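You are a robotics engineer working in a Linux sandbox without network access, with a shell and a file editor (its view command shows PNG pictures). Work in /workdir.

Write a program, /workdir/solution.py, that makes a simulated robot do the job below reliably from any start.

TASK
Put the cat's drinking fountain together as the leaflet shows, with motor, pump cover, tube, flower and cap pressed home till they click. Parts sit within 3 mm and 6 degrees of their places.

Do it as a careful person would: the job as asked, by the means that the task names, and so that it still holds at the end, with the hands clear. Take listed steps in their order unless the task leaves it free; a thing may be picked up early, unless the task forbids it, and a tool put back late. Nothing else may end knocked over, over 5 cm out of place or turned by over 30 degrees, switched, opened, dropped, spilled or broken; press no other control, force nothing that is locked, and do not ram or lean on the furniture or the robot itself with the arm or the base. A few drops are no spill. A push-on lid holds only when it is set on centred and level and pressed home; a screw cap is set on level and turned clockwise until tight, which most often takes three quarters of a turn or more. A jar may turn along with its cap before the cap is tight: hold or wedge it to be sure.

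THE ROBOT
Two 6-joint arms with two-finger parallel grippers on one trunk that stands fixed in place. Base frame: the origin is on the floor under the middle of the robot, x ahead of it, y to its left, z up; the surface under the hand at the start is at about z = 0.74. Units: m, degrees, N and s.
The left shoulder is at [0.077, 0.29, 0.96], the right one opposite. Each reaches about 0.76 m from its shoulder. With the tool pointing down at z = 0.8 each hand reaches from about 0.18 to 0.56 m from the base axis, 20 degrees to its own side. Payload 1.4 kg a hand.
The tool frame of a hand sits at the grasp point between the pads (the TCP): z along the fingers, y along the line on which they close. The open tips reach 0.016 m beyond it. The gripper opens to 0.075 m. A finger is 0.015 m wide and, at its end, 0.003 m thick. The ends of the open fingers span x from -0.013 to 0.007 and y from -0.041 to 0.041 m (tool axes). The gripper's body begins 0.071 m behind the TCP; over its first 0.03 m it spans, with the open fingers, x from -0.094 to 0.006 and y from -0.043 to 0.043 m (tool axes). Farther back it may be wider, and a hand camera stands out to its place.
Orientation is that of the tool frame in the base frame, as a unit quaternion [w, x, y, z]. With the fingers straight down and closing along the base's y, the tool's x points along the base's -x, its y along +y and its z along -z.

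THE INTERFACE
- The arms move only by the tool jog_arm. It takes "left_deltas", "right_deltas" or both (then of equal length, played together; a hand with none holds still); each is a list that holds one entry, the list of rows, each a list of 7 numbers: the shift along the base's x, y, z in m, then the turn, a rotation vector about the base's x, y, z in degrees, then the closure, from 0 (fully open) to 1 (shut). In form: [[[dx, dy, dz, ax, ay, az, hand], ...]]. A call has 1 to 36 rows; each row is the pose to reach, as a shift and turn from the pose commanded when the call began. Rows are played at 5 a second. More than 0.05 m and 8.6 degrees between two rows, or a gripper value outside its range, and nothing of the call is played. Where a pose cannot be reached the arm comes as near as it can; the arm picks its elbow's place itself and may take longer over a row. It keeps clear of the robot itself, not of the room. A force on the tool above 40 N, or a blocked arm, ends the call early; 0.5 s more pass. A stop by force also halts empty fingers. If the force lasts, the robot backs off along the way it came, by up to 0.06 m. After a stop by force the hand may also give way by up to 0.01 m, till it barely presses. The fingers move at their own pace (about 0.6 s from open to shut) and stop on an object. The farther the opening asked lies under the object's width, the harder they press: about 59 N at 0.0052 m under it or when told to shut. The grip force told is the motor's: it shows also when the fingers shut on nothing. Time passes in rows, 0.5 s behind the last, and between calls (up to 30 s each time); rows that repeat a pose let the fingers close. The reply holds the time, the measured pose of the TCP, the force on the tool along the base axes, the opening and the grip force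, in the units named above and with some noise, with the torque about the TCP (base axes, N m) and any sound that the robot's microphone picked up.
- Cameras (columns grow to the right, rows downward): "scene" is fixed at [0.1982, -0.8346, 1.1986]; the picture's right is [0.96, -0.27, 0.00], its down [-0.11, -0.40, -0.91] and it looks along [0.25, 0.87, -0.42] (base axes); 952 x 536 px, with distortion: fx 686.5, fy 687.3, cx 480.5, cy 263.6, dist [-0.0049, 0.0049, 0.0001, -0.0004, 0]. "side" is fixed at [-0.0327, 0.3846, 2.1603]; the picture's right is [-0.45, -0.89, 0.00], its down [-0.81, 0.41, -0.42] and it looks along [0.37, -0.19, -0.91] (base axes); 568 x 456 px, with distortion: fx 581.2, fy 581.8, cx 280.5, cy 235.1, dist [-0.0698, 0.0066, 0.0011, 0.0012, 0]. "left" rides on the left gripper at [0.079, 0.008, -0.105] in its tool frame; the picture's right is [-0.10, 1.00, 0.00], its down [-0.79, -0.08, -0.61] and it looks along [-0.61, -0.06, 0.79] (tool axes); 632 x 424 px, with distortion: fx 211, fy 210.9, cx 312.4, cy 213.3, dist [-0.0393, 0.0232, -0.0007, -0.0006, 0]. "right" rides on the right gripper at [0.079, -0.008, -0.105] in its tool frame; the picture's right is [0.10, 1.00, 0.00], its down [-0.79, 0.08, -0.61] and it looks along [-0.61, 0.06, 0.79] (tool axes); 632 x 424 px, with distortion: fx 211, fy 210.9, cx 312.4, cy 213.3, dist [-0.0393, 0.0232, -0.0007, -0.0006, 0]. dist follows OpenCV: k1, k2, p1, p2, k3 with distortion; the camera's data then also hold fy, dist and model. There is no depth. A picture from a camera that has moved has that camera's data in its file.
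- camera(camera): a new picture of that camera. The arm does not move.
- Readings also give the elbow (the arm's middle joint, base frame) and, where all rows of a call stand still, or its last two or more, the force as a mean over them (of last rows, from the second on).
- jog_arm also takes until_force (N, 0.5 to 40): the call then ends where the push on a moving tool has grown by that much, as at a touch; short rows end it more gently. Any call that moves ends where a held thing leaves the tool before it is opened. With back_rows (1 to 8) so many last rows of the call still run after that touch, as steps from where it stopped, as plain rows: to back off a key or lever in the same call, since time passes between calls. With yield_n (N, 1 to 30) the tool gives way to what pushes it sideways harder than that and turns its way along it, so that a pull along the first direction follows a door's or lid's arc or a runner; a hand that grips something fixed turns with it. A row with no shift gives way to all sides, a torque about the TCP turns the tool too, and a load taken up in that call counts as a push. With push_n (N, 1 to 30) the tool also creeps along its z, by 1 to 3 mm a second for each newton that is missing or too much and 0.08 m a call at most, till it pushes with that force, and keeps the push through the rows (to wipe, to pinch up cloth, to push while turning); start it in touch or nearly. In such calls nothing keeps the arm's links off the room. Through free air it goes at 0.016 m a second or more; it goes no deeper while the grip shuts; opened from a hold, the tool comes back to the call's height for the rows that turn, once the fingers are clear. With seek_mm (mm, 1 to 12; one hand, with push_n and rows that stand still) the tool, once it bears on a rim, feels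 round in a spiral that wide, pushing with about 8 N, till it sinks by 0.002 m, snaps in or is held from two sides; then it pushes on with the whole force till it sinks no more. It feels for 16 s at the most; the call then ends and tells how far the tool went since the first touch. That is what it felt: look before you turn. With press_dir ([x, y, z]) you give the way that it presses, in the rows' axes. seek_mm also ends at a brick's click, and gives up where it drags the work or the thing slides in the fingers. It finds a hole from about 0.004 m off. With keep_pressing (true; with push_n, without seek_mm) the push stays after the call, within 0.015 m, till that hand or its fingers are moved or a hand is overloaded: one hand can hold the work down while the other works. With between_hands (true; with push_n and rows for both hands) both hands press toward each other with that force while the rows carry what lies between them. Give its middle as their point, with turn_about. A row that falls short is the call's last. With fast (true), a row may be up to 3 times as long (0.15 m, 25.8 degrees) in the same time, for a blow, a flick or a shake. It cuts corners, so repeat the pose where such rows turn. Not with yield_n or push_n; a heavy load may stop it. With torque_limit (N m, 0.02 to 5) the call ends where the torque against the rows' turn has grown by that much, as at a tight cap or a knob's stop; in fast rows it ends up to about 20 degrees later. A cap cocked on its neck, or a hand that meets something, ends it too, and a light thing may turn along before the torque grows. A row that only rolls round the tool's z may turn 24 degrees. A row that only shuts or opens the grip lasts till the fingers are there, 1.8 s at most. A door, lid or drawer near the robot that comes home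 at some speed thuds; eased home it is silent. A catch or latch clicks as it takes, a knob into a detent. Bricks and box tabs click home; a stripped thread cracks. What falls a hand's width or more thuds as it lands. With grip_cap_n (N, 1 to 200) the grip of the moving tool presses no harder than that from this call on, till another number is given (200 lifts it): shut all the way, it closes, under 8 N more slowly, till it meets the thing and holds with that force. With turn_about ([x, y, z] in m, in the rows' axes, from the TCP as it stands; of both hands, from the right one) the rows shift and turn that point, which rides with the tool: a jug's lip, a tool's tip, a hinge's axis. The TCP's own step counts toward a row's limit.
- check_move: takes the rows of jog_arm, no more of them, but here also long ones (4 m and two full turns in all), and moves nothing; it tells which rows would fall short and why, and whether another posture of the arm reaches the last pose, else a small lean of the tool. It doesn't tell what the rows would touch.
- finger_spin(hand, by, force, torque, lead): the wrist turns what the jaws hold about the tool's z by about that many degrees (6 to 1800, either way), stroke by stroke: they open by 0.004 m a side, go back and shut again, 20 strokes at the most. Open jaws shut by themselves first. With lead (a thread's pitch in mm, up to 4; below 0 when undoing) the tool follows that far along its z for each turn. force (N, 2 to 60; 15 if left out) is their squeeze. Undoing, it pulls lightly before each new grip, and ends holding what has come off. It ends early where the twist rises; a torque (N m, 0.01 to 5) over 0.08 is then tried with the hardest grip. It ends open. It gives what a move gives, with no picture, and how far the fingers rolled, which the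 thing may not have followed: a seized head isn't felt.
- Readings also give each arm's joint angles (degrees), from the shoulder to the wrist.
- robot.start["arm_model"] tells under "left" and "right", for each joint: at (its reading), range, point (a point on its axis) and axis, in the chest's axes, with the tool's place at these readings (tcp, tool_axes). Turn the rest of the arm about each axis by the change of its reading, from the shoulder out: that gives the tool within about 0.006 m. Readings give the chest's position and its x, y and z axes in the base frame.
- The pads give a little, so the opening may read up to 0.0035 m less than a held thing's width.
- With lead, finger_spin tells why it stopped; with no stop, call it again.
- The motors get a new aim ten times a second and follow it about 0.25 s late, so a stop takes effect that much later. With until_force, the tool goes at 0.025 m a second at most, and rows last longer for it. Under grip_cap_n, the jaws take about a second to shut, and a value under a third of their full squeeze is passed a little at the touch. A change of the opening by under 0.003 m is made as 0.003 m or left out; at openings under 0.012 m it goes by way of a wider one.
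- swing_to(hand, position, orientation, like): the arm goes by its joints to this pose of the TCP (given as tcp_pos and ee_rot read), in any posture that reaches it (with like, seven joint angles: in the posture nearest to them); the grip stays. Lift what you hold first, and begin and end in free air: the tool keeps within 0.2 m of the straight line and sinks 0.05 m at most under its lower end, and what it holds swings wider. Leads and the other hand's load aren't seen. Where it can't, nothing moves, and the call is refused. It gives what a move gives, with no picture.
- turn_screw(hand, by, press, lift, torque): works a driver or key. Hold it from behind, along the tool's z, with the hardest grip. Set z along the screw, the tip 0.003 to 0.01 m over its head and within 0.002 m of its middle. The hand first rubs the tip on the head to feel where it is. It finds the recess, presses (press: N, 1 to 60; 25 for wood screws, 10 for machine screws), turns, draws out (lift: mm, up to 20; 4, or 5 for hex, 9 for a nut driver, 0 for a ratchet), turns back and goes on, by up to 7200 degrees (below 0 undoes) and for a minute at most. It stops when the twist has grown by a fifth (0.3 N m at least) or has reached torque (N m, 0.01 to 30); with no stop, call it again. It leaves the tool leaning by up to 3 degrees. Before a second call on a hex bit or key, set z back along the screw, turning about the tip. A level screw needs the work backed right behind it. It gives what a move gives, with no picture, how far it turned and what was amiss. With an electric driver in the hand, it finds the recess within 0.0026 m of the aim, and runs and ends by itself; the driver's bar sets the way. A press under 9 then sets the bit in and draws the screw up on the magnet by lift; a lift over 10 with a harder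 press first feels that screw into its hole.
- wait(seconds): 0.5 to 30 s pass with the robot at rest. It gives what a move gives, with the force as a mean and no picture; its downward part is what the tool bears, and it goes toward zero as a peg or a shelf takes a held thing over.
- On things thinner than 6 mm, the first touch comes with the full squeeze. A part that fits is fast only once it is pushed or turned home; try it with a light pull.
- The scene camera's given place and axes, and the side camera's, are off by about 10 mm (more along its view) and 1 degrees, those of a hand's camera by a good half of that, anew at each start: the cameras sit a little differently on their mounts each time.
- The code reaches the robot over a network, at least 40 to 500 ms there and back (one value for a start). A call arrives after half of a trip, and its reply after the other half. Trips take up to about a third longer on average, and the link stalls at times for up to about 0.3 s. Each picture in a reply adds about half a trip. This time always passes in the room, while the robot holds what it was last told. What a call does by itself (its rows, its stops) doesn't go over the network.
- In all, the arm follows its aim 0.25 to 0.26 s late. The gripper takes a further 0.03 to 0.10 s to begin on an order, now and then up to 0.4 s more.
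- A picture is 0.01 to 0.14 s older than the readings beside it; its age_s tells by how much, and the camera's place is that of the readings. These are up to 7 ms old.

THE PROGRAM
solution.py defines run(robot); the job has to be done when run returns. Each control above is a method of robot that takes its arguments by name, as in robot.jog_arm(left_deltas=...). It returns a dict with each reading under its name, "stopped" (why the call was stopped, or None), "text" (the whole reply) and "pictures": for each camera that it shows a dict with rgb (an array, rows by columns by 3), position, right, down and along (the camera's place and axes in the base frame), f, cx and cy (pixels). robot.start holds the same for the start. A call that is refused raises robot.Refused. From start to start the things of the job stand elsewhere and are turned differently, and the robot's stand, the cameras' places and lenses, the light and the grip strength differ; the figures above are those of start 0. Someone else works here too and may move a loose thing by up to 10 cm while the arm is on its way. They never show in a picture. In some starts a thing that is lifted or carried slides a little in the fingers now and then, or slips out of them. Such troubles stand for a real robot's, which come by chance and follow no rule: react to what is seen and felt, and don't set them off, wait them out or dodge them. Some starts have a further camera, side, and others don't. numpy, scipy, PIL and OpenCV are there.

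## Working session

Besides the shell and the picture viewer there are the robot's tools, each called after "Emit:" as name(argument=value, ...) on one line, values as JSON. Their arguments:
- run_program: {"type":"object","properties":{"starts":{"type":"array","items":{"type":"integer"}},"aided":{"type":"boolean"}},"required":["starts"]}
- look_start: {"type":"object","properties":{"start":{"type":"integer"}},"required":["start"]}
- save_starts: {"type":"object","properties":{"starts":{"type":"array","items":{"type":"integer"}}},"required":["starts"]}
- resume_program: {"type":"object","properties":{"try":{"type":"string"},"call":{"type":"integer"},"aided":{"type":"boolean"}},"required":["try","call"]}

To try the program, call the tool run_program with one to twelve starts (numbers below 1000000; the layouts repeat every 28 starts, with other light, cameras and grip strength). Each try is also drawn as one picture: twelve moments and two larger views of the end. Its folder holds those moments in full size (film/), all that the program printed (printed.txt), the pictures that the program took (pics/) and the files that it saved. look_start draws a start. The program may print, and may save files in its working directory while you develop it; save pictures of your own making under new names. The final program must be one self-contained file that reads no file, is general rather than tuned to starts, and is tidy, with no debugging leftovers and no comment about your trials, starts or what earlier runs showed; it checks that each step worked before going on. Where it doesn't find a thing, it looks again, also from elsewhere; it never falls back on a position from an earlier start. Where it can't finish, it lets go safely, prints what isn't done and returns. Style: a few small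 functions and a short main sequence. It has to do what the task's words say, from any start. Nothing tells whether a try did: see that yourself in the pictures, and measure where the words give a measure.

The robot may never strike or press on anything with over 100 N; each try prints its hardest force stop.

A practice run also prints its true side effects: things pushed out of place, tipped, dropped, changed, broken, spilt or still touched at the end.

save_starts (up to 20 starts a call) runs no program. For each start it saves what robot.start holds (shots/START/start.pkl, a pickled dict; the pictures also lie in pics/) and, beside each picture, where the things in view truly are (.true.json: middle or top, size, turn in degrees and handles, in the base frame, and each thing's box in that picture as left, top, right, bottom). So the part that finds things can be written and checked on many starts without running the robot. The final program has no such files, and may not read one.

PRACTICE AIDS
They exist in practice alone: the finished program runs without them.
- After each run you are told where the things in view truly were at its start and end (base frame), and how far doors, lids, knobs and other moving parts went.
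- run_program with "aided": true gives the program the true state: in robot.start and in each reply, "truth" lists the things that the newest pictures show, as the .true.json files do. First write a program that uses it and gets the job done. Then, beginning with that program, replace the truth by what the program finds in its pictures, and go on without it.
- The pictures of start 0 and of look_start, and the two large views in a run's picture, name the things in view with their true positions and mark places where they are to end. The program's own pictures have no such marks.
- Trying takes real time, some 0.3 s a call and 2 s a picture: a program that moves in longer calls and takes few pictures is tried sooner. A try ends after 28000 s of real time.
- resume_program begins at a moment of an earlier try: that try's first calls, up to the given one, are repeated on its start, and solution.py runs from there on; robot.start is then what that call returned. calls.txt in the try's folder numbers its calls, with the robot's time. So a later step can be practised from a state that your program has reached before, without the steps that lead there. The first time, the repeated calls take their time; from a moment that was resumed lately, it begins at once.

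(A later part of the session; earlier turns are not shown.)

```bash
cd /workdir; cat src/g_clear* src/h_world* src/i_plan*
```

```text
# ---------------------------------------------------------------- keeping clear

FINE = CELL / 2
BENCH = 172, 430, 892      # how far forward, sideways and up the robot keeps its hands off its own stand
FINGER_BACK = np.r_[FINGER_INNER, [(-60, 2, -34), (-80, 2, -46), (-96, 2, -54)]]


def along_line(corners, spacing):
    corners = np.array(corners, float)
    return np.concatenate([np.linspace(a, b, int(norm(b - a) / spacing) + 1, endpoint=False)
                           for a, b in zip(corners, corners[1:])] + [corners[-1:]])


def lattice(xs, ys, zs):
    return np.stack(np.meshgrid(xs, ys, zs), -1).reshape(-1, 3)


@cache
def hand_points(opening):
    """Points all over the gripper, its camera and the camera's line of sight (tool axes)."""
    finger = np.concatenate([along_line(line, 9) for line in (FINGER_OUTER, FINGER_BACK, FINGER_BACK + [0, 4, 0],
                                                              [(6, 0, 10), (6, 0, -66)])])
    palm = lattice(np.linspace(-94, 6, 7), np.linspace(-43, 43, 6), [-70])
    wrist = np.r_[lattice([-78, -10], [-30, 30], [-110, -160, -200, -240]), lattice([-140, -110], [-35, 0, 35], [-135, -195])]
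    camera = unit(lattice([-1, 0, 1], [-1, 0, 1], [0, 1])) * [22, 30, 22] + [88, 0, -120]
    lines = [along_line([(-10, 0, -113), (70, 0, -113)], 12), along_line([(16, 0, -35), (79, 0, -105)], 9)]
    return np.concatenate(both_fingers(finger, opening) + [palm, wrist, camera] + lines)


@cache
def skin_points(kind, spacing):
    """Points all over a part's outside."""
    pieces = []
    for solid in kind.solids:
        across, up = (np.linspace(low, high, int((high - low) / spacing) + 2)
                      for low, high in ((-solid.outer, solid.outer), (solid.low, solid.high)))
        points = lattice(across, across, up)
        out = spread(solid._replace(x=0, y=0), points)
        points[:, :2] *= (np.clip(out, solid.inner, solid.outer) / (out + 1e-9))[:, None]
        skin = (out > solid.outer - spacing) | (out >= solid.inner - spacing) & np.isin(points[:, 2], up[[0, -1]])
        pieces.append(points[skin] + [solid.x, solid.y, 0])
    return np.concatenate(pieces)


def cells_of(points):
    index = np.floor((points[..., :2] - GRID[0, 0, :2]) / FINE + 1).astype(int)
    return np.clip(index[..., 0], 0, 2 * len(GRID) - 1), np.clip(index[..., 1], 0, 2 * len(GRID[0]) - 1)


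def disc(radius):
    return cv2.getStructuringElement(cv2.MORPH_ELLIPSE, (2 * round(radius / FINE) + 1,) * 2)


def height_map(things):
    heights = np.zeros((2 * len(GRID), 2 * len(GRID[0])), np.float32)
    for thing in things:
        points = apply(thing.pose, skin_points(thing.kind, 1.4))
        np.maximum.at(heights, cells_of(points), np.float32(points[:, 2] - TABLE))
    return heights


def table_map(views, things):
    """Where the table is: the bare wood that the views show, and the things that stand on it."""
    wood = np.max([bare_wood(view, shades(view)) for view in views], 0)
    wood = np.kron(cv2.blur(wood, (3, 3)), np.ones((2, 2))) > .6
    table = cv2.morphologyEx(np.uint8(wood | (cv2.dilate(height_map(things), disc(8)) > 0)), cv2.MORPH_CLOSE, disc(22))
    patches, _ = ndimage.label(ndimage.binary_fill_holes(cv2.morphologyEx(table, cv2.MORPH_OPEN, disc(14))))
    return patches == np.bincount(patches[patches > 0], minlength=2).argmax()


def room_map(table):
    """The heights of what may stand round the table: all behind and beside it is taken for a wall."""
    before = np.cumsum(table[::-1], 0)[::-1] > 0
    return np.float32(np.clip(8 * (FINE * ndimage.distance_transform_edt(~before) - 6), 0, 600))


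def over_bench(points, margin):
    """How far points have to rise to be clear of the robot's stand."""
    near = (points[..., 0] < BENCH[0] + margin) & (abs(points[..., 1]) < BENCH[1] + margin)
    return near * (BENCH[2] + margin - points[..., 2])


class Ground:
    """The heights over the table of what a hand has to keep clear of."""

    def __init__(self, things, room):
        heights, self.room = height_map(things), room
        self.grown = cache(lambda margin: cv2.dilate(heights, disc(margin)))

    def crowding(self, points):
        """A cost for each set of points: the higher, the nearer they come to something."""
        cells, above = cells_of(points), points[..., 2] - TABLE
        limits = ((self.grown(2), 1, 25), (self.grown(6), 2, 1), (self.grown(12), 3, .3), (self.room, -9, 2))
        cost = sum(weight * np.sqrt((heights[cells] + spare > above).sum(-1)) for heights, spare, weight in limits)
        return np.where(over_bench(points, 0).max(-1) > 0, np.inf, cost)

    def lift(self, points):
        """How far each set of points has to rise to pass well over everything."""
        needed = np.maximum(self.grown(24)[cells_of(points)] + 20, 55)
        return np.maximum(needed + TABLE - points[..., 2], over_bench(points, 5)).max(-1).clip(0)


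# ---------------------------------------------------------------- what is known of the workplace

def overall(matches):
    count = sum(match.count for match in matches.values())
    return Match(count, sum(match.count * match.share for match in matches.values()) / max(count, 1))


class Workplace:
    """The arms, the table and the parts on it, kept up to date with each picture."""

    def __init__(self, robot):
        self.arms = [Arm(robot, 'left'), Arm(robot, 'right')]
        self.fountain = []          # the basin, then the parts that sit in it
        self.loose = []
        self.lost = []              # things that are not where they were
        self.seen = []              # the things that the last picture showed where they are taken to be
        self.site = np.zeros(3)     # where the basin was last found to stand well
        self.table = height_map([]) > 0
        self.room = height_map([])

    @property
    def things(self):
        return self.fountain + self.loose

    @property
    def basin(self):
        return self.fountain[0]

    @property
    def clicks_due(self):
        return sum(bool(thing.kind.clicks) for thing in self.fountain) - sum(arm.clicks for arm in self.arms)

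    def other(self, arm):
        return self.arms[arm is self.arms[0]]

    def nearest(self, point):
        return min(self.arms, key=lambda arm: arm.distance(point))

    def ground(self, without=None):
        return Ground([thing for thing in self.things if thing is not without], self.room)

    def look(self, arm):
        view = arm.view()
        if arm.held:
            if arm.width < arm.held.kind.width - 6:
                raise Trouble(f'the {arm.held.kind.name} has slipped')
            self.match_held(view)
        if arm.held and self.other(arm).post == 'watching':
            view = self.watch(arm)
        else:
            self.match(view)
        if arm.held:
            arm.held.pose = arm.tool @ arm.grip
        return view

    def match_held(self, view):
        """Finds how the held part lies in the fingers. A small part's distance from the camera hardly shows."""
        arm, thing = view.arm, view.arm.held
        frame, closing = view.tool @ shift(z=PAD), view.tool[:3, 1]
        axis = unit(np.cross(np.cross(closing, (view.tool @ arm.grip)[:3, 2]), closing))
        frame[:3, :3] = np.c_[np.cross(closing, axis), closing, axis]
        ahead, thing.pose = 1 if thing.kind.square else .04, view.tool @ arm.grip
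        share = fit(view, [Body([thing], frame, (ahead, .5, 1.4, .7, 2, 2))], self.things)[thing].share
        if share < .55:
            slid = Thing(thing.kind, view.tool @ arm.grip)
            if fit(view, [Body([slid], frame, (ahead, .5, 4, 1, 8, 4))], [slid])[slid].share > max(share + .2, .6):
                thing.pose = slid.pose
        arm.held_share = share
        arm.grip = inv(view.tool) @ thing.pose

    def watch(self, arm):
        """Finds a held part from the other hand, for it hides the fountain from its own."""
        thing, view = arm.held, self.other(arm).view()
        self.match(view)
        if fit(view, [on_table(thing, 4, 4, 1, 1.5)], self.things)[thing].share > .45:
            arm.learn(arm.reading, thing.pose @ inv(arm.grip))
        return view

    def match(self, view):
        """Finds where the tool is among the things, and looks for those that are not in their places."""
        held = [arm.held for arm in self.arms]
        groups = [self.fountain] + [[thing] for thing in self.loose if thing not in held and norm(thing.middle - view.eye) < 450]
        tool, poses, doubt = view.tool, [thing.pose for thing in self.things], view.arm.doubt(view.reading)
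        doubt *= view.arm.post != 'watching'
        groups, missed, self.seen = [group for group in groups if group], [], []
        while groups:
            matches = fit(view, [on_table(group[0], 2.5, spin=1.5)._replace(things=group) for group in groups], self.things, doubt)
            matches = [overall({thing: matches[thing] for thing in group}) for group in groups]
            self.shares = {group[0]: match for group, match in zip(groups, matches)}
            poor = [count > 0 and share < .45 for count, share in matches]
            if not any(poor):
                self.seen = [thing for group, match in zip(groups, matches) if match.count >= 12 for thing in group]
                view.arm.learn(view.reading, view.tool)
                break
            missed += [group for group, match, bad in zip(groups, matches, poor) if bad and match.count >= 20]
            groups = [group for group, bad in zip(groups, poor) if not bad]
            view.tool = tool
            for thing, pose in zip(self.things, poses):
                thing.pose = pose
        for group in missed:
            if self.follow(view, group):
                self.seen += group
            else:
                group[0].misses += 1
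                if group[0].misses > 3:
                    self.lose(group[0])
        for thing in self.seen:
            thing.misses = 0

    def follow(self, view, group):
        """Looks for a thing that may have been moved: a large one by its outline, a small one by its colour."""
        thing, poses = group[0], [member.pose for member in group]
        if thing.kind.square:
            for doubt in (10, 44):
                match = overall(fit(view, [on_table(thing, doubt, spin=3)._replace(things=group)], self.things))
                if match.count > 150 and match.share > .6:
                    return True
                for member, pose in zip(group, poses):
                    member.pose = pose
            return False
        found = [sighting for sighting in sightings(view, [(thing.kind, thing.lying)])
                 if sighting.quality > .45 and norm(sighting.thing.middle - thing.middle) < 130]
        for best, *_ in choose(found, [thing.kind], taken=[other for other in self.things if other is not thing]):
            thing.pose = settled(best)
        return thing.pose is not poses[0]

    def lose(self, thing):
        """Takes it that a thing is not where it was."""
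        thing.misses = 4
        self.loose = [other for other in self.loose if other is not thing]
        self.lost = [other for other in self.lost if other is not thing] + [thing]

    def missing(self):
        kinds = [BASIN] + STEPS
        for thing in self.things:
            kinds.remove(thing.kind)
        return kinds

    def complete(self):
        return not self.missing() and self.basin.misses < 4

    def take_in(self, found, least=.1):
        """Adds the missing things that the sightings show."""
        for best, *_ in choose(found, self.missing(), taken=self.things, least=least):
            (self.fountain if best.thing.kind is BASIN else self.loose).append(Thing(best.thing.kind, settled(best)))


# ---------------------------------------------------------------- planning

HOP = 3.0       # the cost of setting a part down on the way and gripping it anew
TAKE, LEAVE = 16, 10    # how much wider than a part the fingers open to take it, and to leave it in its seat


def grasp_at(height, lean):
    """The tool's pose in a part's frame when it has this lean and its fingertips are at this height."""
    tip = 5 * np.cos(np.radians(lean)) + 6 * abs(np.sin(np.radians(lean)))
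    return shift(z=height + tip) @ pointing(0, lean) @ shift(z=-PAD)


def grasps_for(thing):
    kind = thing.kind
    leans = range(-120, 121, 5) if thing.lying else range(0 if kind.square else -50, 51, 5)
    return np.array([turn('z', spin) @ grasp_at(kind.grip, lean)
                     for lean in leans for spin in range(0, 90 if kind.square else 1, 15)])


def spins_for(kind):
    """The turns about its axis that leave a part as it is."""
    return turn('z', np.arange(0, 360, 90 if kind.square else 15))


def strain(arm, tools, ground, opening, rise, seat=False, most=25):
    """How awkward the tool's poses are to come down to from rise mm higher; endless where they cannot be had."""
    cost = np.full(len(tools), np.inf)
    leeway = np.minimum(arm.leeway(tools), arm.leeway(raised(tools, rise)))
    fine = leeway > 0
    tools = tools[fine]
    lean, wrist = angle_of(-tools[:, 2, 0], -tools[:, 2, 2]), arm.joints_for(tools)[:, 4:] - [90, 0]
    cost[fine] = (ground.crowding(apply(np.float32(tools), np.float32(hand_points(min(opening, WIDEST)))))
                  + ((lean - 8) / (14 if seat else 45)) ** 2 + ((wrist / [60, 140]) ** 2).sum(1)
                  + 2 * np.maximum(1 - leeway[fine] / 25, 0) ** 2)
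    return np.where(cost < most, cost, np.inf)


def strain_at(arm, kind, places, grasps, ground, seat=False, most=25):
    """The same for each place, each grasp of a part there and each spin, if the fingers point down and close level."""
    holds = spins_for(kind) @ grasps[:, None]
    upward = np.einsum('pi,gsij->jpgs', places[:, 2, :3], holds[..., :3, 1:3])
    slant = np.where(places[:, 2, 2] > .6, .15, .55)[:, None, None]
    place, grasp, spin = fine = np.nonzero((abs(upward[0]) < slant) & (upward[1] < -.55))
    opening, rise = (LEAVE, max(kind.mouth + 12, 85) - kind.home) if seat else (TAKE, 20)
    cost = np.full(upward.shape[1:], np.inf)
    tools = raised(places[place] @ holds[grasp, spin], kind.drop * seat)
    cost[fine] = strain(arm, tools, ground, kind.width + opening, rise, seat, most)
    return cost


def free_places(work, thing, ground, barred=False):
    """Poses in which a part can rest on the table, clear of its edge and of all else."""
    kind = thing.kind
    free = (cv2.erode(np.uint8(work.table), disc(16)) > 0) & (ground.grown(12) == 0) & ~np.asarray(barred)
    spots = GRID[::7, ::7].reshape(-1, 3) * [1, 1, 0]
    spots = spots[free[cells_of(spots)] & (np.min([arm.distance(spots) for arm in work.arms], 0) < 580)]
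    rests = list(turn('z', np.arange(0, 90 if kind.square else 1, 15)) @ resting(kind))
    if thing.lying:
        rests += list(turn('z', np.arange(0, 360, 30)) @ resting(kind, True))
    skin, found = skin_points(kind, 10), []
    for rest in rests:
        places = shifted(np.tile(rest, (len(spots), 1, 1)), spots)
        places = places[free[cells_of(apply(places, skin))].all(-1)]
        places = places[np.argsort(norm(places[:, :3, 3] - (work.basin.middle + thing.middle) / 2, axis=1))]
        found.append(places[:100 if kind.square else 200] if rest[2, 2] > .6 else places[:120:4])
    return np.concatenate(found)


def free_seats(work, kind):
    """The seats for a part that are still empty, in the basin's frame."""
    seats = [shift(x, y, kind.home) for x, y in kind.seats]
    taken = [(inv(work.basin.pose) @ thing.pose)[:3, 3] for thing in work.fountain if thing.kind is kind]
    return np.array([seat for seat in seats if all(norm(seat[:3, 3] - spot) > 10 for spot in taken)])


Move = namedtuple('Move', 'arm grasp place is_seat')


def next_move(work, thing, barred=None):
    """The first move on the easiest way for a part to its seat, or else out of a barred area.

    The way may lead over places on the table where the part is gripped anew or by the other hand.
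    """
    kind, ground, grasps = thing.kind, work.ground(thing), grasps_for(thing)

    def costs(places, seat=False):
        return np.stack([strain_at(arm, kind, places, grasps, ground, seat) for arm in work.arms], 1)

    here, tools = costs(thing.pose[None])[0], thing.pose @ spins_for(kind) @ grasps[:, None]
    for arm, tool in thing.failed:
        here[work.arms.index(arm)] += 4 * (np.einsum('gsij,ij->gs', tools[..., :3, :3], tool[:3, :3]) > 2.8)
    if barred is None:
        goals = free_seats(work, kind)
        at_goals = costs(work.basin.pose @ goals, True).min(-1)
    else:
        goals = free_places(work, thing, ground, barred)
        at_goals = costs(goals).min(-1)
        at_goals += at_goals.min((1, 2), keepdims=True, initial=np.inf)
    onward = direct = at_goals.min(0, initial=np.inf)
    if (here.min(-1) + direct).min() >= here.min() + direct.min() + HOP:
        stops = free_places(work, thing, ground)
        at_stops = costs(stops).min(-1)
        for _ in range(2):
            via = at_stops + (at_stops + onward).min((1, 2), keepdims=True, initial=np.inf) + HOP
            onward = np.minimum(direct, via.min(0, initial=np.inf))
    total = here + onward[..., None]
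    if np.isinf(total.min()):
        return None
    hand, grasp, spin = np.unravel_index(total.argmin(), total.shape)
    arrives = direct[hand, grasp] <= onward[hand, grasp]
    place = goals[at_goals[:, hand, grasp].argmin()] if arrives else stops[via[:, hand, grasp].argmin()]
    return Move(work.arms[hand], spins_for(kind)[spin] @ grasps[grasp], place, arrives and barred is None)


def spun_to_suit(work, arm, places, seat=False):
    """Which of the places suits the part as it lies in the fingers, and turned how."""
    kind = arm.held.kind
    cost = strain_at(arm, kind, places, inv(arm.grip)[None], work.ground(arm.held), seat, 120)[:, 0]
    if np.isinf(cost.min(initial=np.inf)):
        raise Trouble(f'the {kind.name} lies badly in the fingers')
    place, spin = np.unravel_index(cost.argmin(), cost.shape)
    return places[place] @ spins_for(kind)[spin]


def swept(thing, by, margin):
    """The part of the table that a thing passes over when it is shifted, with a margin."""
    points = apply(thing.pose, skin_points(thing.kind, 10))
    area = outline_mask(height_map([]).shape, [np.c_[cells_of(np.r_[points, points + by])[::-1]]])
    return cv2.dilate(area, disc(margin)) > 0


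def in_the_way(work, area):
    return [thing for thing in work.loose if area[cells_of(apply(thing.pose, skin_points(thing.kind, 10)))].any()]


def hindrance(work, basin):
    """How awkward a fountain in this place makes it to take the farthest parts, and to get at the seats by its wall."""
    ground = Ground([basin] + [Thing(kind, raised(basin.pose, kind.home)) for kind in (SLEEVE, TUBE)], work.room)
    far = [thing for thing in work.loose if work.nearest(thing.middle).distance(thing.middle) > 530 and not thing.lying]
    seated = [Thing(kind, basin.pose @ shift(*kind.seats[0], kind.home)) for kind in (CARTRIDGE, FLOAT)]
    return sum(min(15, *(strain_at(arm, thing.kind, thing.pose[None], grasps_for(thing), ground, thing in seated).min()
                         for arm in work.arms)) for thing in far + seated)


def basin_shift(work):
    """The shift of the basin that brings it well within reach and disturbs the fewest parts."""
    def effort(by):
        left, right = (arm.distance(work.basin.middle + by) for arm in work.arms)
        reach = (.12 * max(min(left, right) - 510, 0) + np.interp(left, (510, 545, 590), (0, 1.5, 7))
                 + np.interp(right, (530, 570, 610), (0, 1.5, 6)))
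        if not by.any():
            return reach
        if not work.table[cells_of(apply(shifted(work.basin.pose, by), lattice([-88, 88], [-88, 88], [0])))].all():
            return np.inf
        aside = in_the_way(work, swept(work.basin, by, 14))
        return reach + 1.5 + norm(by) / 70 + sum(1 + 5 * thing.kind.square for thing in aside)

    shifts = lattice(np.arange(-150, 1, 10.0), np.arange(-120, 121, 20.0), [0])
    options = sorted(((effort(by), by) for by in shifts), key=lambda option: option[0])[:60]
    return min(options, key=lambda option: option[0] + hindrance(work, Thing(BASIN, shifted(work.basin.pose, option[1]))))[1]


def wall_grasp(work, by):
    """The arm and the grasp of the basin's wall with which it is best shifted."""
    grasps = np.array([turn('z', wall) @ shift(along, side * 77.6) @ grasp_at(BASIN.grip, lean) for wall in range(0, 360, 90)
                       for side in (-1, 1) for along in range(-45, 46, 15) for lean in range(0, 41, 5)])
    tools, ground = work.basin.pose @ grasps, work.ground(work.basin)
    cost = np.array([strain(arm, tools, ground, 30, 35) + strain(arm, shifted(tools, by), ground, 30, 35) for arm in work.arms])
    if np.isinf(cost.min()):
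        raise Trouble('the basin is out of reach')
    hand, grasp = np.unravel_index(cost.argmin(), cost.shape)
    return work.arms[hand], grasps[grasp]


def dragging_grasp(work, arm, thing):
    """The pose of the shut fingers, in a far part's frame, from which they best come down on its top."""
    top = apply(thing.pose, skin_points(thing.kind, 10))[:, 2].max()
    spot = shift(*thing.middle[:2], top + 6) @ turn('z', arm.heading(thing.middle)) @ shift(-45 * thing.kind.square)
    tools = np.array([spot @ pointing(0, lean) @ turn('z', roll) @ shift(z=-TIP) for lean in range(20, 66, 5) for roll in (-90, 90)])
    cost = strain(arm, tools, work.ground(thing), 0, 20)
    if np.isinf(cost.min()):
        work.lose(thing)
        raise Trouble(f'the {thing.kind.name} is out of reach')
    return inv(thing.pose) @ tools[cost.argmin()]


def pressing_grasp(work, thing):
    """The arm and the tool's pose, in a seated part's frame, with which fingertips best press on it."""
    grasps = np.array([grasp_at(thing.kind.clicks[0] + 6, lean) for lean in range(0, 46, 5)])
    cost = np.array([strain_at(arm, thing.kind, thing.pose[None], grasps, work.ground(thing), True)[0] for arm in work.arms])
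    if np.isinf(cost.min()):
        raise Trouble(f'the {thing.kind.name} is out of reach')
    hand, grasp, spin = np.unravel_index(cost.argmin(), cost.shape)
    return work.arms[hand], spins_for(thing.kind)[spin] @ grasps[grasp]
```

```bash
cd /workdir; cat src/j_act* src/k_main*
```

```text
# ---------------------------------------------------------------- moving about

# Poses from which a hand looks at the table: bearing outward, distance from the arm's base, height, lean.
PARKING = (25, 270, 970, 0)
FIRST_TOUR = [PARKING, (-5, 310, 950, 5), (-35, 340, 950, 5), (-30, 490, 970, 22), (-3, 490, 970, 22), (22, 470, 970, 22)]
SECOND_TOUR = [(10, 520, 930, 25), (-15, 520, 930, 25), (-40, 500, 950, 22), (-22, 400, 940, 10), (10, 400, 920, 10),
               (15, 230, 930, -5), (-40, 250, 930, -5)]


def lookout(arm, bearing, distance, height, lean):
    return shift(*arm.base[:2]) @ turn('z', arm.side * bearing) @ shift(distance, 0, height) @ pointing(0, lean)


def lookouts_on(work, point):
    """Three lookouts, for the nearer arm, round a point."""
    arm = work.nearest(point)
    lean = np.clip((arm.distance(point) - 400) / 8, 0, 25)
    distance = np.clip(arm.distance(point) - 5 * lean, 260, 520)
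    return [(arm, (np.clip(arm.side * arm.heading(point) + aside, -45, 30), distance, 940, lean)) for aside in (0, 12, -12)]


def travel(work, arm, goal, post=None):
    """Rises clear of everything and goes to above the goal, swinging where the arm is drawn in."""
    ends = np.array([arm.tool, goal])
    joints = arm.joints_for(arm.within_reach(ends))
    far = arm.distance(ends[:, :3, 3]).argmax()
    via = np.r_[joints[far, 0], joints[1 - far, 1:4], joints[far, 4:]]
    way = arm.pose_for(along_line(np.array([joints[0], via, joints[1]]) * [2, 1.5, 1, 1, 1, 1], 7) / [2, 1.5, 1, 1, 1, 1])
    ground, points = work.ground(arm.held), hand_points(WIDEST)
    if arm.held:
        points = np.r_[points, apply(arm.grip, skin_points(arm.held.kind, 10))]
    for _ in range(2):
        heights = way[:, 2, 3] + ground.lift(apply(way, points))
        way[:, 2, 3] = np.minimum(np.maximum.accumulate(heights), np.maximum.accumulate(heights[::-1])[::-1])
        way = arm.within_reach(way)
    arm.post = None
    arm.move([way[0], way[0], *way])
    arm.post, arm.lag = post, np.zeros(3)


def park(work, arm):
    if arm.post != 'parked':
        travel(work, arm, lookout(arm, *PARKING), 'parked')


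def go(work, arm, goal):
    """Goes to above the goal, with the other arm out of the way."""
    park(work, work.other(arm))
    travel(work, arm, goal)


def come_to_watch(work, arm):
    """Brings a free hand to where it sees the fountain from above and aside, and leaves it there."""
    middle = work.basin.middle
    facing = shift(*middle[:2]) @ turn('z', arm.heading(middle))
    arm.opening = WIDEST
    go(work, arm, facing @ shift(-60, 165 * arm.side, 985) @ pointing(0, 15))
    arm.move([], rest=4)
    for _ in range(2):
        work.look(arm)
    if norm(work.basin.middle - middle) > 15:
        raise Moved('the basin has been moved')
    arm.post = 'watching'


def tour(work, lookouts):
    """Yields a view from each lookout, with the fingers wide open."""
    for arm, spot in lookouts:
        go(work, arm, lookout(arm, *spot))
        if arm.opening < WIDEST:
            arm.set_fingers(WIDEST)
        yield arm.view()


def sought(work, anyhow=False):
    kinds = dict.fromkeys(work.missing())
    return [(kind, lying) for kind in kinds for lying in (False, True) if lying == (kind is TUBE) or anyhow and not kind.square]


def survey(work):
    """Finds the table and the parts on it."""
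    views = list(tour(work, product(work.arms, FIRST_TOUR)))
    calibrate(work.arms, views)
    for view in views:
        view.tool = view.arm.truly(view.reading)
    work.take_in([sighting for view in views for sighting in sightings(view, sought(work))])
    for view in views:
        view.tool = view.arm.truly(view.reading)
        work.match(view)
    work.table = table_map(views, work.things)
    work.room = room_map(work.table)


def search(work):
    """Looks for the things that are missing: where they were last, then all over the table."""
    near = [spot for thing in work.lost for spot in lookouts_on(work, thing.middle)]
    found, views = [], tour(work, near + list(product(work.arms, SECOND_TOUR + FIRST_TOUR)))
    while not work.complete() and (view := next(views, None)):
        work.match(view)
        found += sightings(view, sought(work, anyhow=True))
        work.take_in(found, least=.3)
    work.take_in(found)
    work.lost = []


# ---------------------------------------------------------------- taking and leaving parts

# Where a part is tried on its seat, one after the other: along the camera's line of sight and across it.
TRIALS = ((0, 0), (-1.5, 0), (1.5, 0), (0, 1.5), (0, -1.5), (-3, 0), (3, 0))


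def home_in(work, arm, goal, within, looks):
    """Steers and looks by turns, till a picture shows the tool at its goal: the joints have play."""
    for _ in range(looks):
        arm.steer(arm.within_reach(goal()), .7 * within)
        work.look(arm)
        if arm.off(arm.within_reach(goal())) < within:
            break


def expect(work, thing):
    if thing not in work.seen:
        work.lose(work.basin if thing in work.fountain else thing)
        raise Trouble(f'the {thing.kind.name} is not where it was')


def close_in(work, arm, thing, grasp, opening):
    """Brings the open fingers round a thing, looking on the way down."""
    places = {other: other.middle for other in work.things}

    def over(gap):
        if any(other not in work.things or norm(other.middle - place) > 15 for other, place in places.items()):
            raise Moved('something has been moved')
        return raised(thing.pose @ grasp, gap)

    go(work, arm, over(30))
    arm.set_fingers(opening)
    work.look(arm)
    home_in(work, arm, lambda: over(25), 2.5, 4)
    expect(work, thing)
    home_in(work, arm, lambda: over(0), 1.6, 3)


def pick(work, arm, thing, grasp):
    kind = thing.kind
    close_in(work, arm, thing, grasp, kind.width + TAKE)
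    grip = inv(arm.tool) @ thing.pose
    arm.set_fingers(0, grip_cap_n=60 if kind.clicks or kind.tight else 45 if kind.square else 25)
    if abs(arm.width - kind.width + 1.5) > 4:
        arm.set_fingers(kind.width + TAKE)
        raise Trouble(f'the fingers did not close on the {kind.name}')
    arm.held, arm.grip = thing, shifted(grip, [0, -apply(grip, np.array([0, 0, kind.grip + 7]))[1], 0])
    arm.rise(20)
    work.look(arm)


def foot_height(arm):
    """How high over the table the held part's foot is, or else the fingertips."""
    return (arm.tool @ (arm.grip if arm.held else shift(z=TIP)))[2, 3] - TABLE


def sink(arm, level, force):
    """Lowers the held part towards a level over the table, till it bears on something. The arm gives under a push."""
    free = min(arm.push, 2)
    for _ in range(30):
        push = max(arm.push - free, 0)
        gap = foot_height(arm) + push / 5 - level
        if gap < -2.5 or push > (force if gap < 4 else max(force, 9)):
            break
        arm.nudge([0, 0, -np.clip(gap / 2, 2.5, 7)], 3)


def unload(arm):
    """Takes the push off the hand."""
    for _ in range(4):
        if arm.push < 4:
            break
        arm.nudge([0, 0, arm.push / 2.2], 4)


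def press(work, arm, more=0):
    """Pushes down till the fountain's parts have clicked, and so many more. Tells whether they have."""
    for _ in range(32):
        if work.clicks_due + more <= 0 or arm.push > 35:
            break
        arm.nudge([0, 0, -2.5], 3)
    unload(arm)
    return work.clicks_due + more <= 0


def release(work, arm, opening):
    """Lets go of the part and draws the fingers up off it."""
    arm.set_fingers(opening)
    kind, arm.held = arm.held.kind, None
    arm.rise(kind.height - kind.grip + 12)


def put_down(work, arm, places):
    """Stands the held part on the best of the places on the table."""
    thing, place = arm.held, spun_to_suit(work, arm, places)
    go(work, arm, raised(place, 25) @ inv(arm.grip))
    work.look(arm)
    for gap in (25, 6):
        home_in(work, arm, lambda: raised(place, gap) @ inv(arm.grip), 2.5, 2)
    sink(arm, place[2, 3] - TABLE, 3)
    thing.pose = shifted(place, ((arm.tool @ arm.grip)[:3, 3] - place[:3, 3]) * [1, 1, 0])
    unload(arm)
    release(work, arm, thing.kind.width + TAKE)
    work.look(arm)


def let_go(work, arm):
    """Sets down whatever the hand still holds, however that lies in the fingers; it is then to be found anew."""
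    thing = arm.held
    arm.move([], rest=5)
    thing.pose = arm.tool @ arm.grip
    if arm.holds:
        lowest = apply(thing.pose, skin_points(thing.kind, 10))[:, 2].min()
        upright = shift(*thing.middle[:2], lowest) @ turn('z', angle_of(thing.pose[1, 0], thing.pose[0, 0]))
        arm.grip, thing.pose = inv(arm.tool) @ upright, upright
        thing.pose = spun_to_suit(work, arm, free_places(work, thing, work.ground(thing)))
        go(work, arm, raised(thing.pose, 30) @ inv(arm.grip))
        goal = raised(thing.pose, 20) @ inv(arm.grip)
        work.match(arm.view())
        arm.steer(arm.within_reach(goal), 3)
        sink(arm, -5, 4)
        unload(arm)
    work.lose(thing)
    release(work, arm, arm.width + TAKE)


def drag(work, arm, thing, way):
    """Bears on a part with the shut fingers and draws it nearer."""
    close_in(work, arm, thing, dragging_grasp(work, arm, thing), 0)
    start, level = arm.tool, 3 if thing.kind.square else foot_height(arm) - 10
    for _ in range(4):
        sink(arm, level, 7)
        arm.nudge(25 * way, 6)
    unload(arm)
    thing.pose = shifted(thing.pose, (arm.tool - start)[:3, 3] * [1, 1, 0])
    arm.rise(45)
    work.look(arm)


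def enter(work, arm, seat):
    """Lowers the held part into its seat (a pose in the basin's frame), trying a little aside where it catches."""
    kind = arm.held.kind
    depth = kind.mouth - kind.home

    def over(height):
        return work.basin.pose @ raised(seat, height) @ inv(arm.grip)

    (come_to_watch if kind.square else park)(work, work.other(arm))
    travel(work, arm, over(depth + 15))
    sight = unit((work.look(arm).eye - arm.held.middle) * [1, 1, 0])
    home_in(work, arm, lambda: over(max(depth + 12, 82 - kind.home)), 2, 3)
    expect(work, work.basin)
    gap = depth + 1
    for aside in np.dot(TRIALS, [sight, np.cross([0, 0, 1], sight)]):
        with suppress(Blocked):
            home_in(work, arm, lambda: shifted(over(gap + 3), aside * (gap > depth - 4)), .8, 8)
        sink(arm, kind.home + kind.drop, 28 if kind.tight else 6)
        unload(arm)
        work.look(arm)
        gap = foot_height(arm) - kind.home
        if gap - kind.drop < min(depth - 2, 4.5):
            return
        arm.rise(4)
    raise Trouble(f'the {kind.name} does not go into its seat')


def sits(work, arm, thing):
    """Tells whether a part has stayed in its seat. If not, its pose is that which the picture shows."""
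    view, seat = work.look(arm), thing.pose
    match = fit(view, [on_table(thing, 2, 2, 3, 1)], work.things)[thing]
    aside = norm(np.cross(thing.middle - Thing(thing.kind, seat).middle, unit(thing.middle - view.eye)))
    work.check = match, aside, step_between(seat, thing.pose)
    if match.count > 30 and match.share > .6 and (aside > 3 or thing.pose[2, 2] < np.cos(np.radians(5.5))):
        return False
    thing.pose = seat
    return True


def insert(work, arm, seat):
    """Puts the held part in its seat and lets go. The parts down in the basin are pressed home in the grip."""
    thing, kind = arm.held, arm.held.kind
    seat = inv(work.basin.pose) @ spun_to_suit(work, arm, work.basin.pose @ seat[None], True)
    enter(work, arm, seat)
    if kind.clicks and kind.home < BASIN.height and not press(work, arm, 1):
        raise Trouble(f'the {kind.name} does not click')
    release(work, arm, kind.width + LEAVE)
    thing.pose = work.basin.pose @ seat
    work.loose.remove(thing)
    work.fountain.append(thing)
    if not sits(work, arm, thing) and not kind.clicks:
        work.loose.append(work.fountain.pop())


def press_on(work):
    """Presses with the fingertips on the topmost part that clicks: pressed in the grip, it may lever a lower one out."""
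    thing = [thing for thing in work.fountain if thing.kind.clicks][-1]
    arm, grasp = pressing_grasp(work, thing)
    close_in(work, arm, thing, grasp, thing.kind.clicks[1])
    press(work, arm)
    arm.rise(20)


# ---------------------------------------------------------------- the job

def carry(work, thing, barred=None):
    """Makes the next move with a part on its way to its seat, or out of a barred area."""
    move = next_move(work, thing, barred)
    if move is None:
        if barred is not None:
            raise Trouble(f'the {thing.kind.name} is in the way')
        return fetch(work, thing)
    try:
        pick(work, move.arm, thing, move.grasp)
    except Moved:
        raise
    except Trouble:
        thing.failed += ((move.arm, thing.pose @ move.grasp),)
        raise
    if move.is_seat:
        insert(work, move.arm, move.place)
    else:
        put_down(work, move.arm, move.place[None])


def clear(work, thing, by, margin):
    """Carries the other parts out of the way along which a thing is to be shifted."""
    for _ in range(12):
        if others := [other for other in in_the_way(work, swept(thing, by, margin)) if other is not thing]:
            carry(work, others[0], swept(thing, by, margin + 14))


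def fetch(work, thing):
    """Makes room in front of a part that cannot be taken, and drags it nearer if it still cannot."""
    arm = work.nearest(thing.middle)
    way = unit((arm.base - thing.middle) * [1, 1, 0])
    clear(work, thing, (110 if thing.kind.square else 230) * way, max(14, 60 - thing.kind.radius))
    if next_move(work, thing) is None:
        drag(work, arm, thing, way)


def slide_basin(work, by):
    arm, grasp = wall_grasp(work, by)
    close_in(work, arm, work.basin, grasp, 30)
    arm.set_fingers(0, grip_cap_n=40)
    start = arm.tool
    for _ in range(2):
        arm.nudge((by - (arm.tool - start)[:3, 3]) * [1, 1, 0], 8)
    arm.nudge(-.6 * arm.lag * [1, 1, 0])
    work.basin.pose = shifted(work.basin.pose, (arm.tool - start)[:3, 3] * [1, 1, 0])
    arm.set_fingers(24)
    arm.rise(35)
    work.look(arm)
    expect(work, work.basin)


def set_basin(work):
    """Slides the basin to where the hands reach well into it, moving parts aside first."""
    by = basin_shift(work)
    if by.any():
        clear(work, work.basin, by, 14)
        slide_basin(work, by)
    work.site = work.basin.middle


def advance(work, step):
    """Does the next thing that is needed for a step of the leaflet."""
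    kind = STEPS[step]
    search(work)
    things = [thing for thing in work.loose if thing.kind is kind]
    if BASIN in work.missing():
        raise Trouble('the basin is nowhere to be seen')
    if norm(work.basin.middle - work.site) > 30 and step <= STEPS.index(HOLDER):
        set_basin(work)
    elif len(work.fountain) > step + 1:
        press_on(work)
    elif things:
        carry(work, things[0])
    else:
        raise Trouble(f'the {kind.name} is nowhere to be seen')


def free_hands(work):
    for arm in work.arms:
        if arm.held:
            let_go(work, arm)


def fit_part(work, step):
    """Tries till a step's part sits in the fountain and all has clicked. Tells whether it does."""
    for _ in range(14):
        try:
            free_hands(work)
            advance(work, step)
        except Trouble as trouble:
            print('Trying again:', trouble)
        if len(work.fountain) > step + 1 and work.clicks_due <= 0:
            return True
    return False


def run(robot):
    work, done = Workplace(robot), 0
    survey(work)
    while done < len(STEPS) and fit_part(work, done):
        done += 1
    with suppress(Trouble):
        free_hands(work)
        for arm in work.arms:
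            park(work, arm)
    print('Not fitted: ' + ', '.join(kind.name for kind in STEPS[done:]) if STEPS[done:] else 'The fountain is put together.')
```

```bash
cd /workdir; cat dev/wrap.py dev/stub.py dev/lab.py dev/ed.py dev/q; cat solution.py; dev/q 020_start10 78 116
```

```text
# development wrapper: logs every call for offline replay, and prints errors against the truth
import os,sys,pickle,time,zlib,traceback,functools
os.environ.setdefault('OMP_NUM_THREADS','1');os.environ.setdefault('OPENBLAS_NUM_THREADS','1')
import numpy as np,cv2
cv2.setNumThreads(1)
np.set_printoptions(precision=1,suppress=True,linewidth=200)
NAMES={'fountain basin':'basin','pump motor':'motor','pump rotor':'rotor','pump cover':'pump cover','pump sleeve':'sleeve','riser tube':'tube','mineral cartridge':'cartridge','level float':'float','filter holder':'filter holder','carbon filter':'filter','drinking dish':'dish','flower spout':'flower','bubbler cap':'cap'}
class End(BaseException): pass
def read(path):
    with open(path,'rb') as f:
        while True:
            try: yield pickle.load(f)
            except EOFError: return
class Proxy:
    def __init__(s,robot,replay=None,upto=None,out='log.pkl'):
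        s.r=robot;s.n=0;s.upto=upto;s.old=read(replay) if replay else None
        s.f=open(out,'wb') if out else None;s.truth=[];s.Refused=robot.Refused if robot else RuntimeError
        s.start=next(s.old)[2] if replay else robot.start;s.rec('start',{},s.start)
    def rec(s,name,kw,o):
        if s.f: pickle.dump((name,kw,o),s.f);s.f.flush()
        s.o=o
        if o.get('truth'): s.truth=o['truth']
    def __getattr__(s,name):
        def call(**kw):
            s.n+=1
            if s.old and (s.upto is None or s.n<=s.upto):
                e=next(s.old,None)
                if e is None or e[0]!=name: raise End('replay ends at %d: %s'%(s.n,e and e[0]))
                o=e[2]
            elif s.r is None: raise End('upto')
            else: o=getattr(s.r,name)(**kw)
            s.rec(name,kw,o);return o
        return call
def instrument(F,P,out):
    def say(*a): print('#%d'%P.n,*a,file=out,flush=True)
    def true(t):
        c=[u for u in P.truth if NAMES.get(u['name'])==t.kind.name]
        return min(c,key=lambda u:np.linalg.norm(1000*np.array(u['centre'])-t.middle)) if c else None
    def terr(t):
        u=true(t);return 1000*np.array(u['centre'])-t.middle if u else np.full(3,np.nan)
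    S={}
    def heldinfo(arm):
        w=S.get('w');t=arm.held
        if not(t and w and w.fountain):return ''
        u,b=true(t),true(w.basin)
        if not(u and b):return ''
        est=F.Thing(t.kind,arm.tool@arm.grip)
        d=(1000*(np.array(u['centre'])-b['centre'])-(est.middle-w.basin.middle))
        return 'relerr %s foot %.1f/%.0f tilt %.1f/%d'%(d,est.pose[2,3]-740,1000*u['foot_top_z'][0]-740,np.degrees(np.arccos(min(1,est.pose[2,2]))),u['tilt'])
    mv=F.Arm.move
    def move(arm,*a,**k):
        try: return mv(arm,*a,**k)
        finally:
            ex=[l[:150] for l in arm.reply['text'].split('\n') if not l.startswith(('left_','right_','chest','time_s','stops so','left joints','right joints'))]
            say('   jog',arm.hand[0],sys._getframe(2 if sys._getframe(1).f_code.co_name in('nudge','rise') else 1).f_code.co_name,arm.tool[:3,3],'lag',arm.lag,'F %.1f w %.1f'%(arm.push,arm.width),heldinfo(arm),*ex)
    F.Arm.move=move
    mt=F.Workplace.match
    def match(w,view):
        S['w']=w;S['view']=view;t0=view.tool;mt(w,view);a=view.arm
        say('  look',a.hand[0],'corr',F.step_between(t0,view.tool),'held %.2f'%a.held_share if a.held else '',heldinfo(a),' '.join('%s %d/%.0f'%(t.kind.name[-6:][:4],c,100*s) for t,(c,s) in getattr(w,'shares',{}).items() if c>0 and (s<.7 or t.kind is F.BASIN)))
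    F.Workplace.match=match
    wa=F.Workplace.watch
    def watch(w,arm):
        v=wa(w,arm);say('  watch',heldinfo(arm));return v
    F.Workplace.watch=watch
    lo=F.Workplace.lose
    def lose(w,t):
        say('LOSE',t.kind.name,t.middle,'true off',terr(t));lo(w,t)
    F.Workplace.lose=lose
    fo=F.Workplace.follow
    def follow(w,view,group,*a):
        p=group[0].middle;r=fo(w,view,group,*a);say('  follow',group[0].kind.name,p,'->',group[0].middle,r,'true off',terr(group[0]));return r
    F.Workplace.follow=follow
    def traced(name,after=None):
        fn=getattr(F,name,None)
        if fn is None:return
        def short(a):
            if isinstance(a,F.Thing):return '%s%s'%(a.kind.name,a.middle)
            if isinstance(a,F.Kind):return a.name
            if isinstance(a,F.Arm):return a.hand
            if isinstance(a,np.ndarray):return str(a) if a.size<7 else str(a.reshape(-1,4,4)[0,:3,3]) if a.shape[-2:]==(4,4) else ''
            return '' if hasattr(a,'fountain') else str(a)[:60]
        def g(*a,**k):
            say(name.upper(),*map(short,a))
            try:r=fn(*a,**k)
            except F.Trouble as e:
                if not hasattr(e,'said'):e.said=1;say('TROUBLE',type(e).__name__,e)
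                raise
            if after:after(r,*a)
            return r
        setattr(F,name,g)
    def aft_survey(r,w,*a):say(' map',len(w.things),[k.name for k in w.missing()],' '.join('%s%s'%(t.kind.name[-6:],terr(t)[:2].round()) for t in w.things),[a.error for a in w.arms])
    def aft_move(m,w,t,*a):
        if m:
            T=t.pose@m.grasp;say(' plan',m.arm.hand,'lean %.0f r %.0f'%(F.angle_of(-m.grasp[2,0],-m.grasp[2,2]),np.linalg.norm((T[:3,3]-m.arm.base)[:2])),'joints',m.arm.joints_for(T).round(),'to',m.place[:3,3],m.is_seat)
        else: say(' no plan')
    def aft_insert(r,w,*a):
        t=w.fountain[-1];u=true(t);say(' seated',t.kind.name,'off',terr(t)-terr(w.basin),u and (u['foot_top_z'],u['tilt'],u['yaw']),true(w.basin) and true(w.basin)['yaw'],'check %d/%.2f %.1f'%(*w.check[0],w.check[1]),w.check[2],'due',w.clicks_due)
    traced('survey',aft_survey);traced('next_move',aft_move);traced('insert',aft_insert)
    for n in('pick','put_down','slide_basin','enter','sink','press','come_to_watch','release','let_go','drag','press_on','rescue','check_seated','fetch','clear'):traced(n)
    return S
def main(robot,replay=None,upto=None):
    import fountain as F
    __import__('shutil').copy('/workdir/dev/fountain.py','used.txt');P=Proxy(robot,replay,upto);out=open('trace.txt','w');instrument(F,P,out);t=time.time()
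    try: F.run(P)
    except Exception: traceback.print_exc(file=out);print(traceback.format_exc().split('\n')[-2])
    out.flush();print('calls',P.n,'real %.0f cpu %.0f'%(time.time()-t,time.process_time()))
import sys
sys.path.insert(0,'/workdir/dev')
import wrap
def run(robot): wrap.main(robot)
# offline helpers
import sys,glob,pickle,types,os
os.environ.setdefault('OMP_NUM_THREADS','1');os.environ.setdefault('OPENBLAS_NUM_THREADS','1')
import numpy as np,cv2
np.set_printoptions(precision=1,suppress=True,linewidth=200)
def build():
    src=''.join(open(f).read() for f in sorted(glob.glob('/workdir/src/[a-z]_*.py')))
    open('/workdir/dev/fountain.py','w').write(src);return src
build()
import fountain as F
from fountain import *
from sheet import sheet
NAMES={'fountain basin':BASIN,'pump motor':MOTOR,'pump rotor':ROTOR,'pump cover':COVER,'pump sleeve':SLEEVE,'riser tube':TUBE,'mineral cartridge':CARTRIDGE,'level float':FLOAT,'filter holder':HOLDER,'carbon filter':FILTER,'drinking dish':DISH,'flower spout':FLOWER,'bubbler cap':CAP}
def reading(o,h):
    q=o[h+'_ee_rot'];T=shift(*1000*np.array(o[h+'_tcp_pos']));T[:3,:3]=Rotation.from_quat(q,scalar_first=True).as_matrix();return T
def true_things(truth):
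    out=[]
    for t in truth:
        k=NAMES.get(t['name'])
        if k is None: continue
        c=1000*np.array(t['centre'])
        if t['tilt']>45: P=shift(*c)@turn('z',t['yaw'])@turn('y',t['tilt'])@shift(0,0,-k.height/2)
        else: P=shift(c[0],c[1],1000*t['foot_top_z'][0])@turn('z',t['yaw'])
        out.append(Thing(k,P))
    return out
def shots(name):
    """(hand, picture, reading, opening, truth, tag, reply)"""
    L=pickle.load(open('/workdir/dev/'+name+'.pkl','rb'));out=[]
    for e in L:
        o=e['o']
        if 'left_tcp_pos' in o:last=o
        for c,d in o['pictures'].items():
            if c in('left','right'): out.append(types.SimpleNamespace(hand=c,pic=d,tool=reading(last,c),w=1000*last[c+'_width'],truth=o.get('truth'),tag=e['tag'],o=last,call=e['name']))
    return out
def err(A,B):
    D=inv(A)@B;return np.r_[D[:3,3],Rotation.from_matrix(D[:3,:3]).as_rotvec(degrees=True)]
def draw(view,things,box=None,sc=1.0,gain=1.3,scene=None,text=None):
    x0,y0,x1,y1=box or (0,0,view.rgb.shape[1],view.rgb.shape[0])
    im=cv2.warpAffine(view.rgb[...,::-1].astype(np.uint8),np.array([[sc,0,-sc*x0],[0,sc,-sc*y0]],float),(int((x1-x0)*sc),int((y1-y0)*sc)),flags=cv2.INTER_CUBIC)
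    im=(255*(im/255.)**(1/gain)).astype(np.uint8)
    for t in things:
        e=visible_edges(view,t,things if scene is None else scene)
        if len(e.side)==0: continue
        uv=view.project(apply(t.pose,e.points));off,sure=view.find_edges(uv,e.normals,e.side,1.5)
        for u,g in zip(uv,(sure>.5)&(abs(off)<.8)): cv2.circle(im,tuple(np.round((u-[x0,y0])*sc*16).astype(int)),12 if sc<2 else 18,(0,255,0) if g else (0,0,255),-1,cv2.LINE_AA,4)
    if text: cv2.putText(im,text,(4,16),0,.5,(0,255,255),1,cv2.LINE_AA)
    return im
def sub(f,a,b,all=False):
    f='/workdir/src/'+[n for n in __import__('os').listdir('/workdir/src') if n.startswith(f+'_')][0]
    s=open(f).read();assert a in s,(f,a);assert all or s.count(a)==1,(f,a,s.count(a));open(f,'w').write(s.replace(a,b))
def put(f,start,end,new):
    """replaces from the line starting with start up to (not including) end"""
    f='/workdir/src/'+[n for n in __import__('os').listdir('/workdir/src') if n.startswith(f+'_')][0]
    s=open(f).read();i=s.index(start);j=s.index(end,i+1) if end else len(s);open(f,'w').write(s[:i]+new+s[j:])
#!/bin/bash
# q RUN from to : compact trace
./p $1 $2 $3 400 | sed 's/ jog / /;s/relerr /e/;s/ tilt / t/;s/ foot / f/;s/ lag / L/;s/ look / @/;s/ corr / /;s/ held / h/' | cut -c1-${4:-125}
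import sys
sys.path.insert(0,'/workdir/dev')
import wrap,fountain as F
def probe(robot):
    w=F.Workplace(robot);F.survey(w);F.search(w)
    t=max(w.loose,key=lambda t:w.nearest(t.middle).distance(t.middle))
    for _ in range(3):
        try:
            F.free_hands(w);F.search(w)
            t=max([u for u in w.loose if u.kind is t.kind],key=lambda t:w.nearest(t.middle).distance(t.middle))
            m=F.next_move(w,t)
            if m is None:F.fetch(w,t)
            else:
                F.pick(w,m.arm,t,m.grasp);F.put_down(w,m.arm,F.free_places(w,t,w.ground(t)));break
        except F.Trouble as e:print(e)
def run(robot):
    F.run=probe;wrap.main(robot)dev/q: line 3: ./p: No such file or directory
```

```bash
cd /workdir/dev; ./q 020_start10 74 120 150
```

```text
#74 l set_fingers [495. 486.3 760.5] L[0.7 2.7 -1.2] F 0.6 w 33.8 e[-0.6 -2.5 -0.1] f14.7/-5 t94.3/94
#75 l release [494.7 485.8 795.7] L[1. 3.2 1.6] F -1.2 w 33.8 
#76 @l [-0.4 0.6 -1.1 0. -0.1 0.] hold 961/55
#76 NEXT_MOVE filter holder[761.7 341.2 753.2]
#76 no plan
#76 DRAG left filter holder[761.7 341.2 753.2] [-1. -0.1 0.]
#78 l travel [707.6 338.2 835.] L[1. 3.1 -1.3] F -0.3 w 33.8 
#79 l set_fingers [707.7 338.5 834.9] L[-0.1 -0.3 0.1] F 0.5 w 0.0 
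#80 follow filter holder [761.7 341.2 753.2] -> [839.3 359.2 753.5] True true off [-1.3 -1.2 -0.5]
#80 @l [-0. -0. -0. -0. 0. -0.] 
#80 TROUBLE Moved something has been moved
#80 NEXT_MOVE filter holder[839.3 359.2 753.5]
#80 no plan
#80 FETCH filter holder[839.3 359.2 753.5]
#80 CLEAR filter holder[839.3 359.2 753.5] [-109.7 -8.3 0.] 14
#80 NEXT_MOVE filter holder[839.3 359.2 753.5]
#80 no plan
#80 DRAG left filter holder[839.3 359.2 753.5] [-1. -0.1 0.]
#81 l travel [779.8 353.7 840.4] L[0. 0.7 -0.7] F 0.7 w 0.0 
#82 l set_fingers [779.7 353.7 840.2] L[0.1 0. 0.2] F 0.5 w 0.0 
#83 @l [-0.4 -0.7 -1.2 -0.1 -0. -0.] 
#84 l steer [780.8 355.9 803.] L[-0.2 -0.3 1.9] F 1.2 w 0.0 
#85 @l [0.1 -0.3 0.2 -0. -0.1 -0.] 
#86 l steer [780.4 356.2 781.] L[-0.1 -0.6 0.6] F 1.5 w 0.0 
#87 @l [-0.1 0.4 0.2 0.1 -0. 0.] 
#87 SINK left 3 7
#88 l sink [781.1 357.7 774.1] L[-0.9 -1.7 0.6] F 1.6 w 0.0 
#89 l sink [781.3 357.4 766.6] L[-1.2 -1.4 1.1] F 1.2 w 0.0 
#90 l sink [781.4 356.1 760.6] L[-1.3 -0.1 0.1] F 1.1 w 0.0 
#91 l sink [782.9 356.8 760.1] L[-2.7 -0.8 -4.9] F 3.5 w 0.0 
#92 l sink [785.2 357.2 759.8] L[-4.9 -1.2 -10.2] F 4.3 w 0.0 
#93 l sink [787.5 357.5 760.2] L[-7.2 -1.5 -16.2] F 3.8 w 0.0 
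#94 l sink [789.7 357. 759.4] L[-9.4 -1. -21.4] F 6.3 w 0.0 
#95 l sink [791.5 357. 759.7] L[-11.2 -1. -27.7] F 7.1 w 0.0 
#96 l sink [794.3 357.5 759.2] L[-14. -1.5 -33.5] F 8.7 w 0.0 
#97 l sink [795.3 357.7 759.5] L[-14.9 -1.7 -40.2] F 9.2 w 0.0 
#98 l sink [796.7 358.4 759.1] L[-16.3 -2.4 -46.6] F 10.5 w 0.0 
#99 l sink [799.6 358.2 758.1] L[-19.1 -2.2 -52.4] F 12.1 w 0.0 
#100 l drag [774.8 356.1 757.3] L[-19.2 -2. -51.6] F 9.4 w 0.0 
#100 SINK left 3 7
#101 l sink [776.6 355.9 756.1] L[-21. -1.8 -56.4] F 16.4 w 0.0 
#102 l drag [751. 357.4 755.8] L[-20.4 -5.1 -56.2] F 10.3 w 0.0 
#102 SINK left 3 7
#103 l sink [752.6 356.7 754.2] L[-22. -4.4 -60.1] F 20.8 w 0.0 
#104 l drag [726.4 355.8 753.5] L[-20.7 -5.4 -59.4] F 11.5 w 0.0 
#104 SINK left 3 7
#105 l drag [703.1 353.8 753.1] L[-22.4 -5.4 -59.] F 12.1 w 0.0 
#106 l unload [700.6 353.8 753.] L[-19.9 -5.4 -53.4] F 10.6 w 0.0 
#107 l unload [699.9 353.3 753.8] L[-19.2 -4.9 -49.4] F 9.5 w 0.0 
#108 l unload [697.7 353.1 753.9] L[-17. -4.7 -45.2] F 8.4 w 0.0 
#109 l unload [696.8 352.8 753.9] L[-16.1 -4.4 -41.4] F 8.0 w 0.0 
#110 l drag [679.9 350.9 754.6] L[0.5 -2.5 3.] F -2.1 w 0.0 
#111 follow filter holder [756.3 356.3 753.5] -> [756.3 356.3 753.5] False true off [62.7 1.7 -0.5]
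#111 @l [-0. -0. 0. -0. -0. 0.] 
#111 NEXT_MOVE filter holder[756.3 356.3 753.5]
#111 plan left lean 50 r 690 joints [-7. 86. 24. 20. 80. -7.] to [0. 0. 59.] True
#111 PICK left filter holder[756.3 356.3 753.5] [0. 8.4 24.9]
#112 l travel [747. 355.3 813.3] L[-1.7 -0.9 -0.4] F 0.4 w 0.0 
#113 l set_fingers [746.7 354.8 812.9] L[0.3 0.5 0.4] F 0.4 w 43.7 
#114 follow filter holder [756.3 356.3 753.5] -> [821.7 360.1 754.] True true off [-2.7 -2.1 -1.]
#114 @l [-0. -0. -0. -0. 0. 0.] 
#114 TROUBLE Moved something has been moved
```

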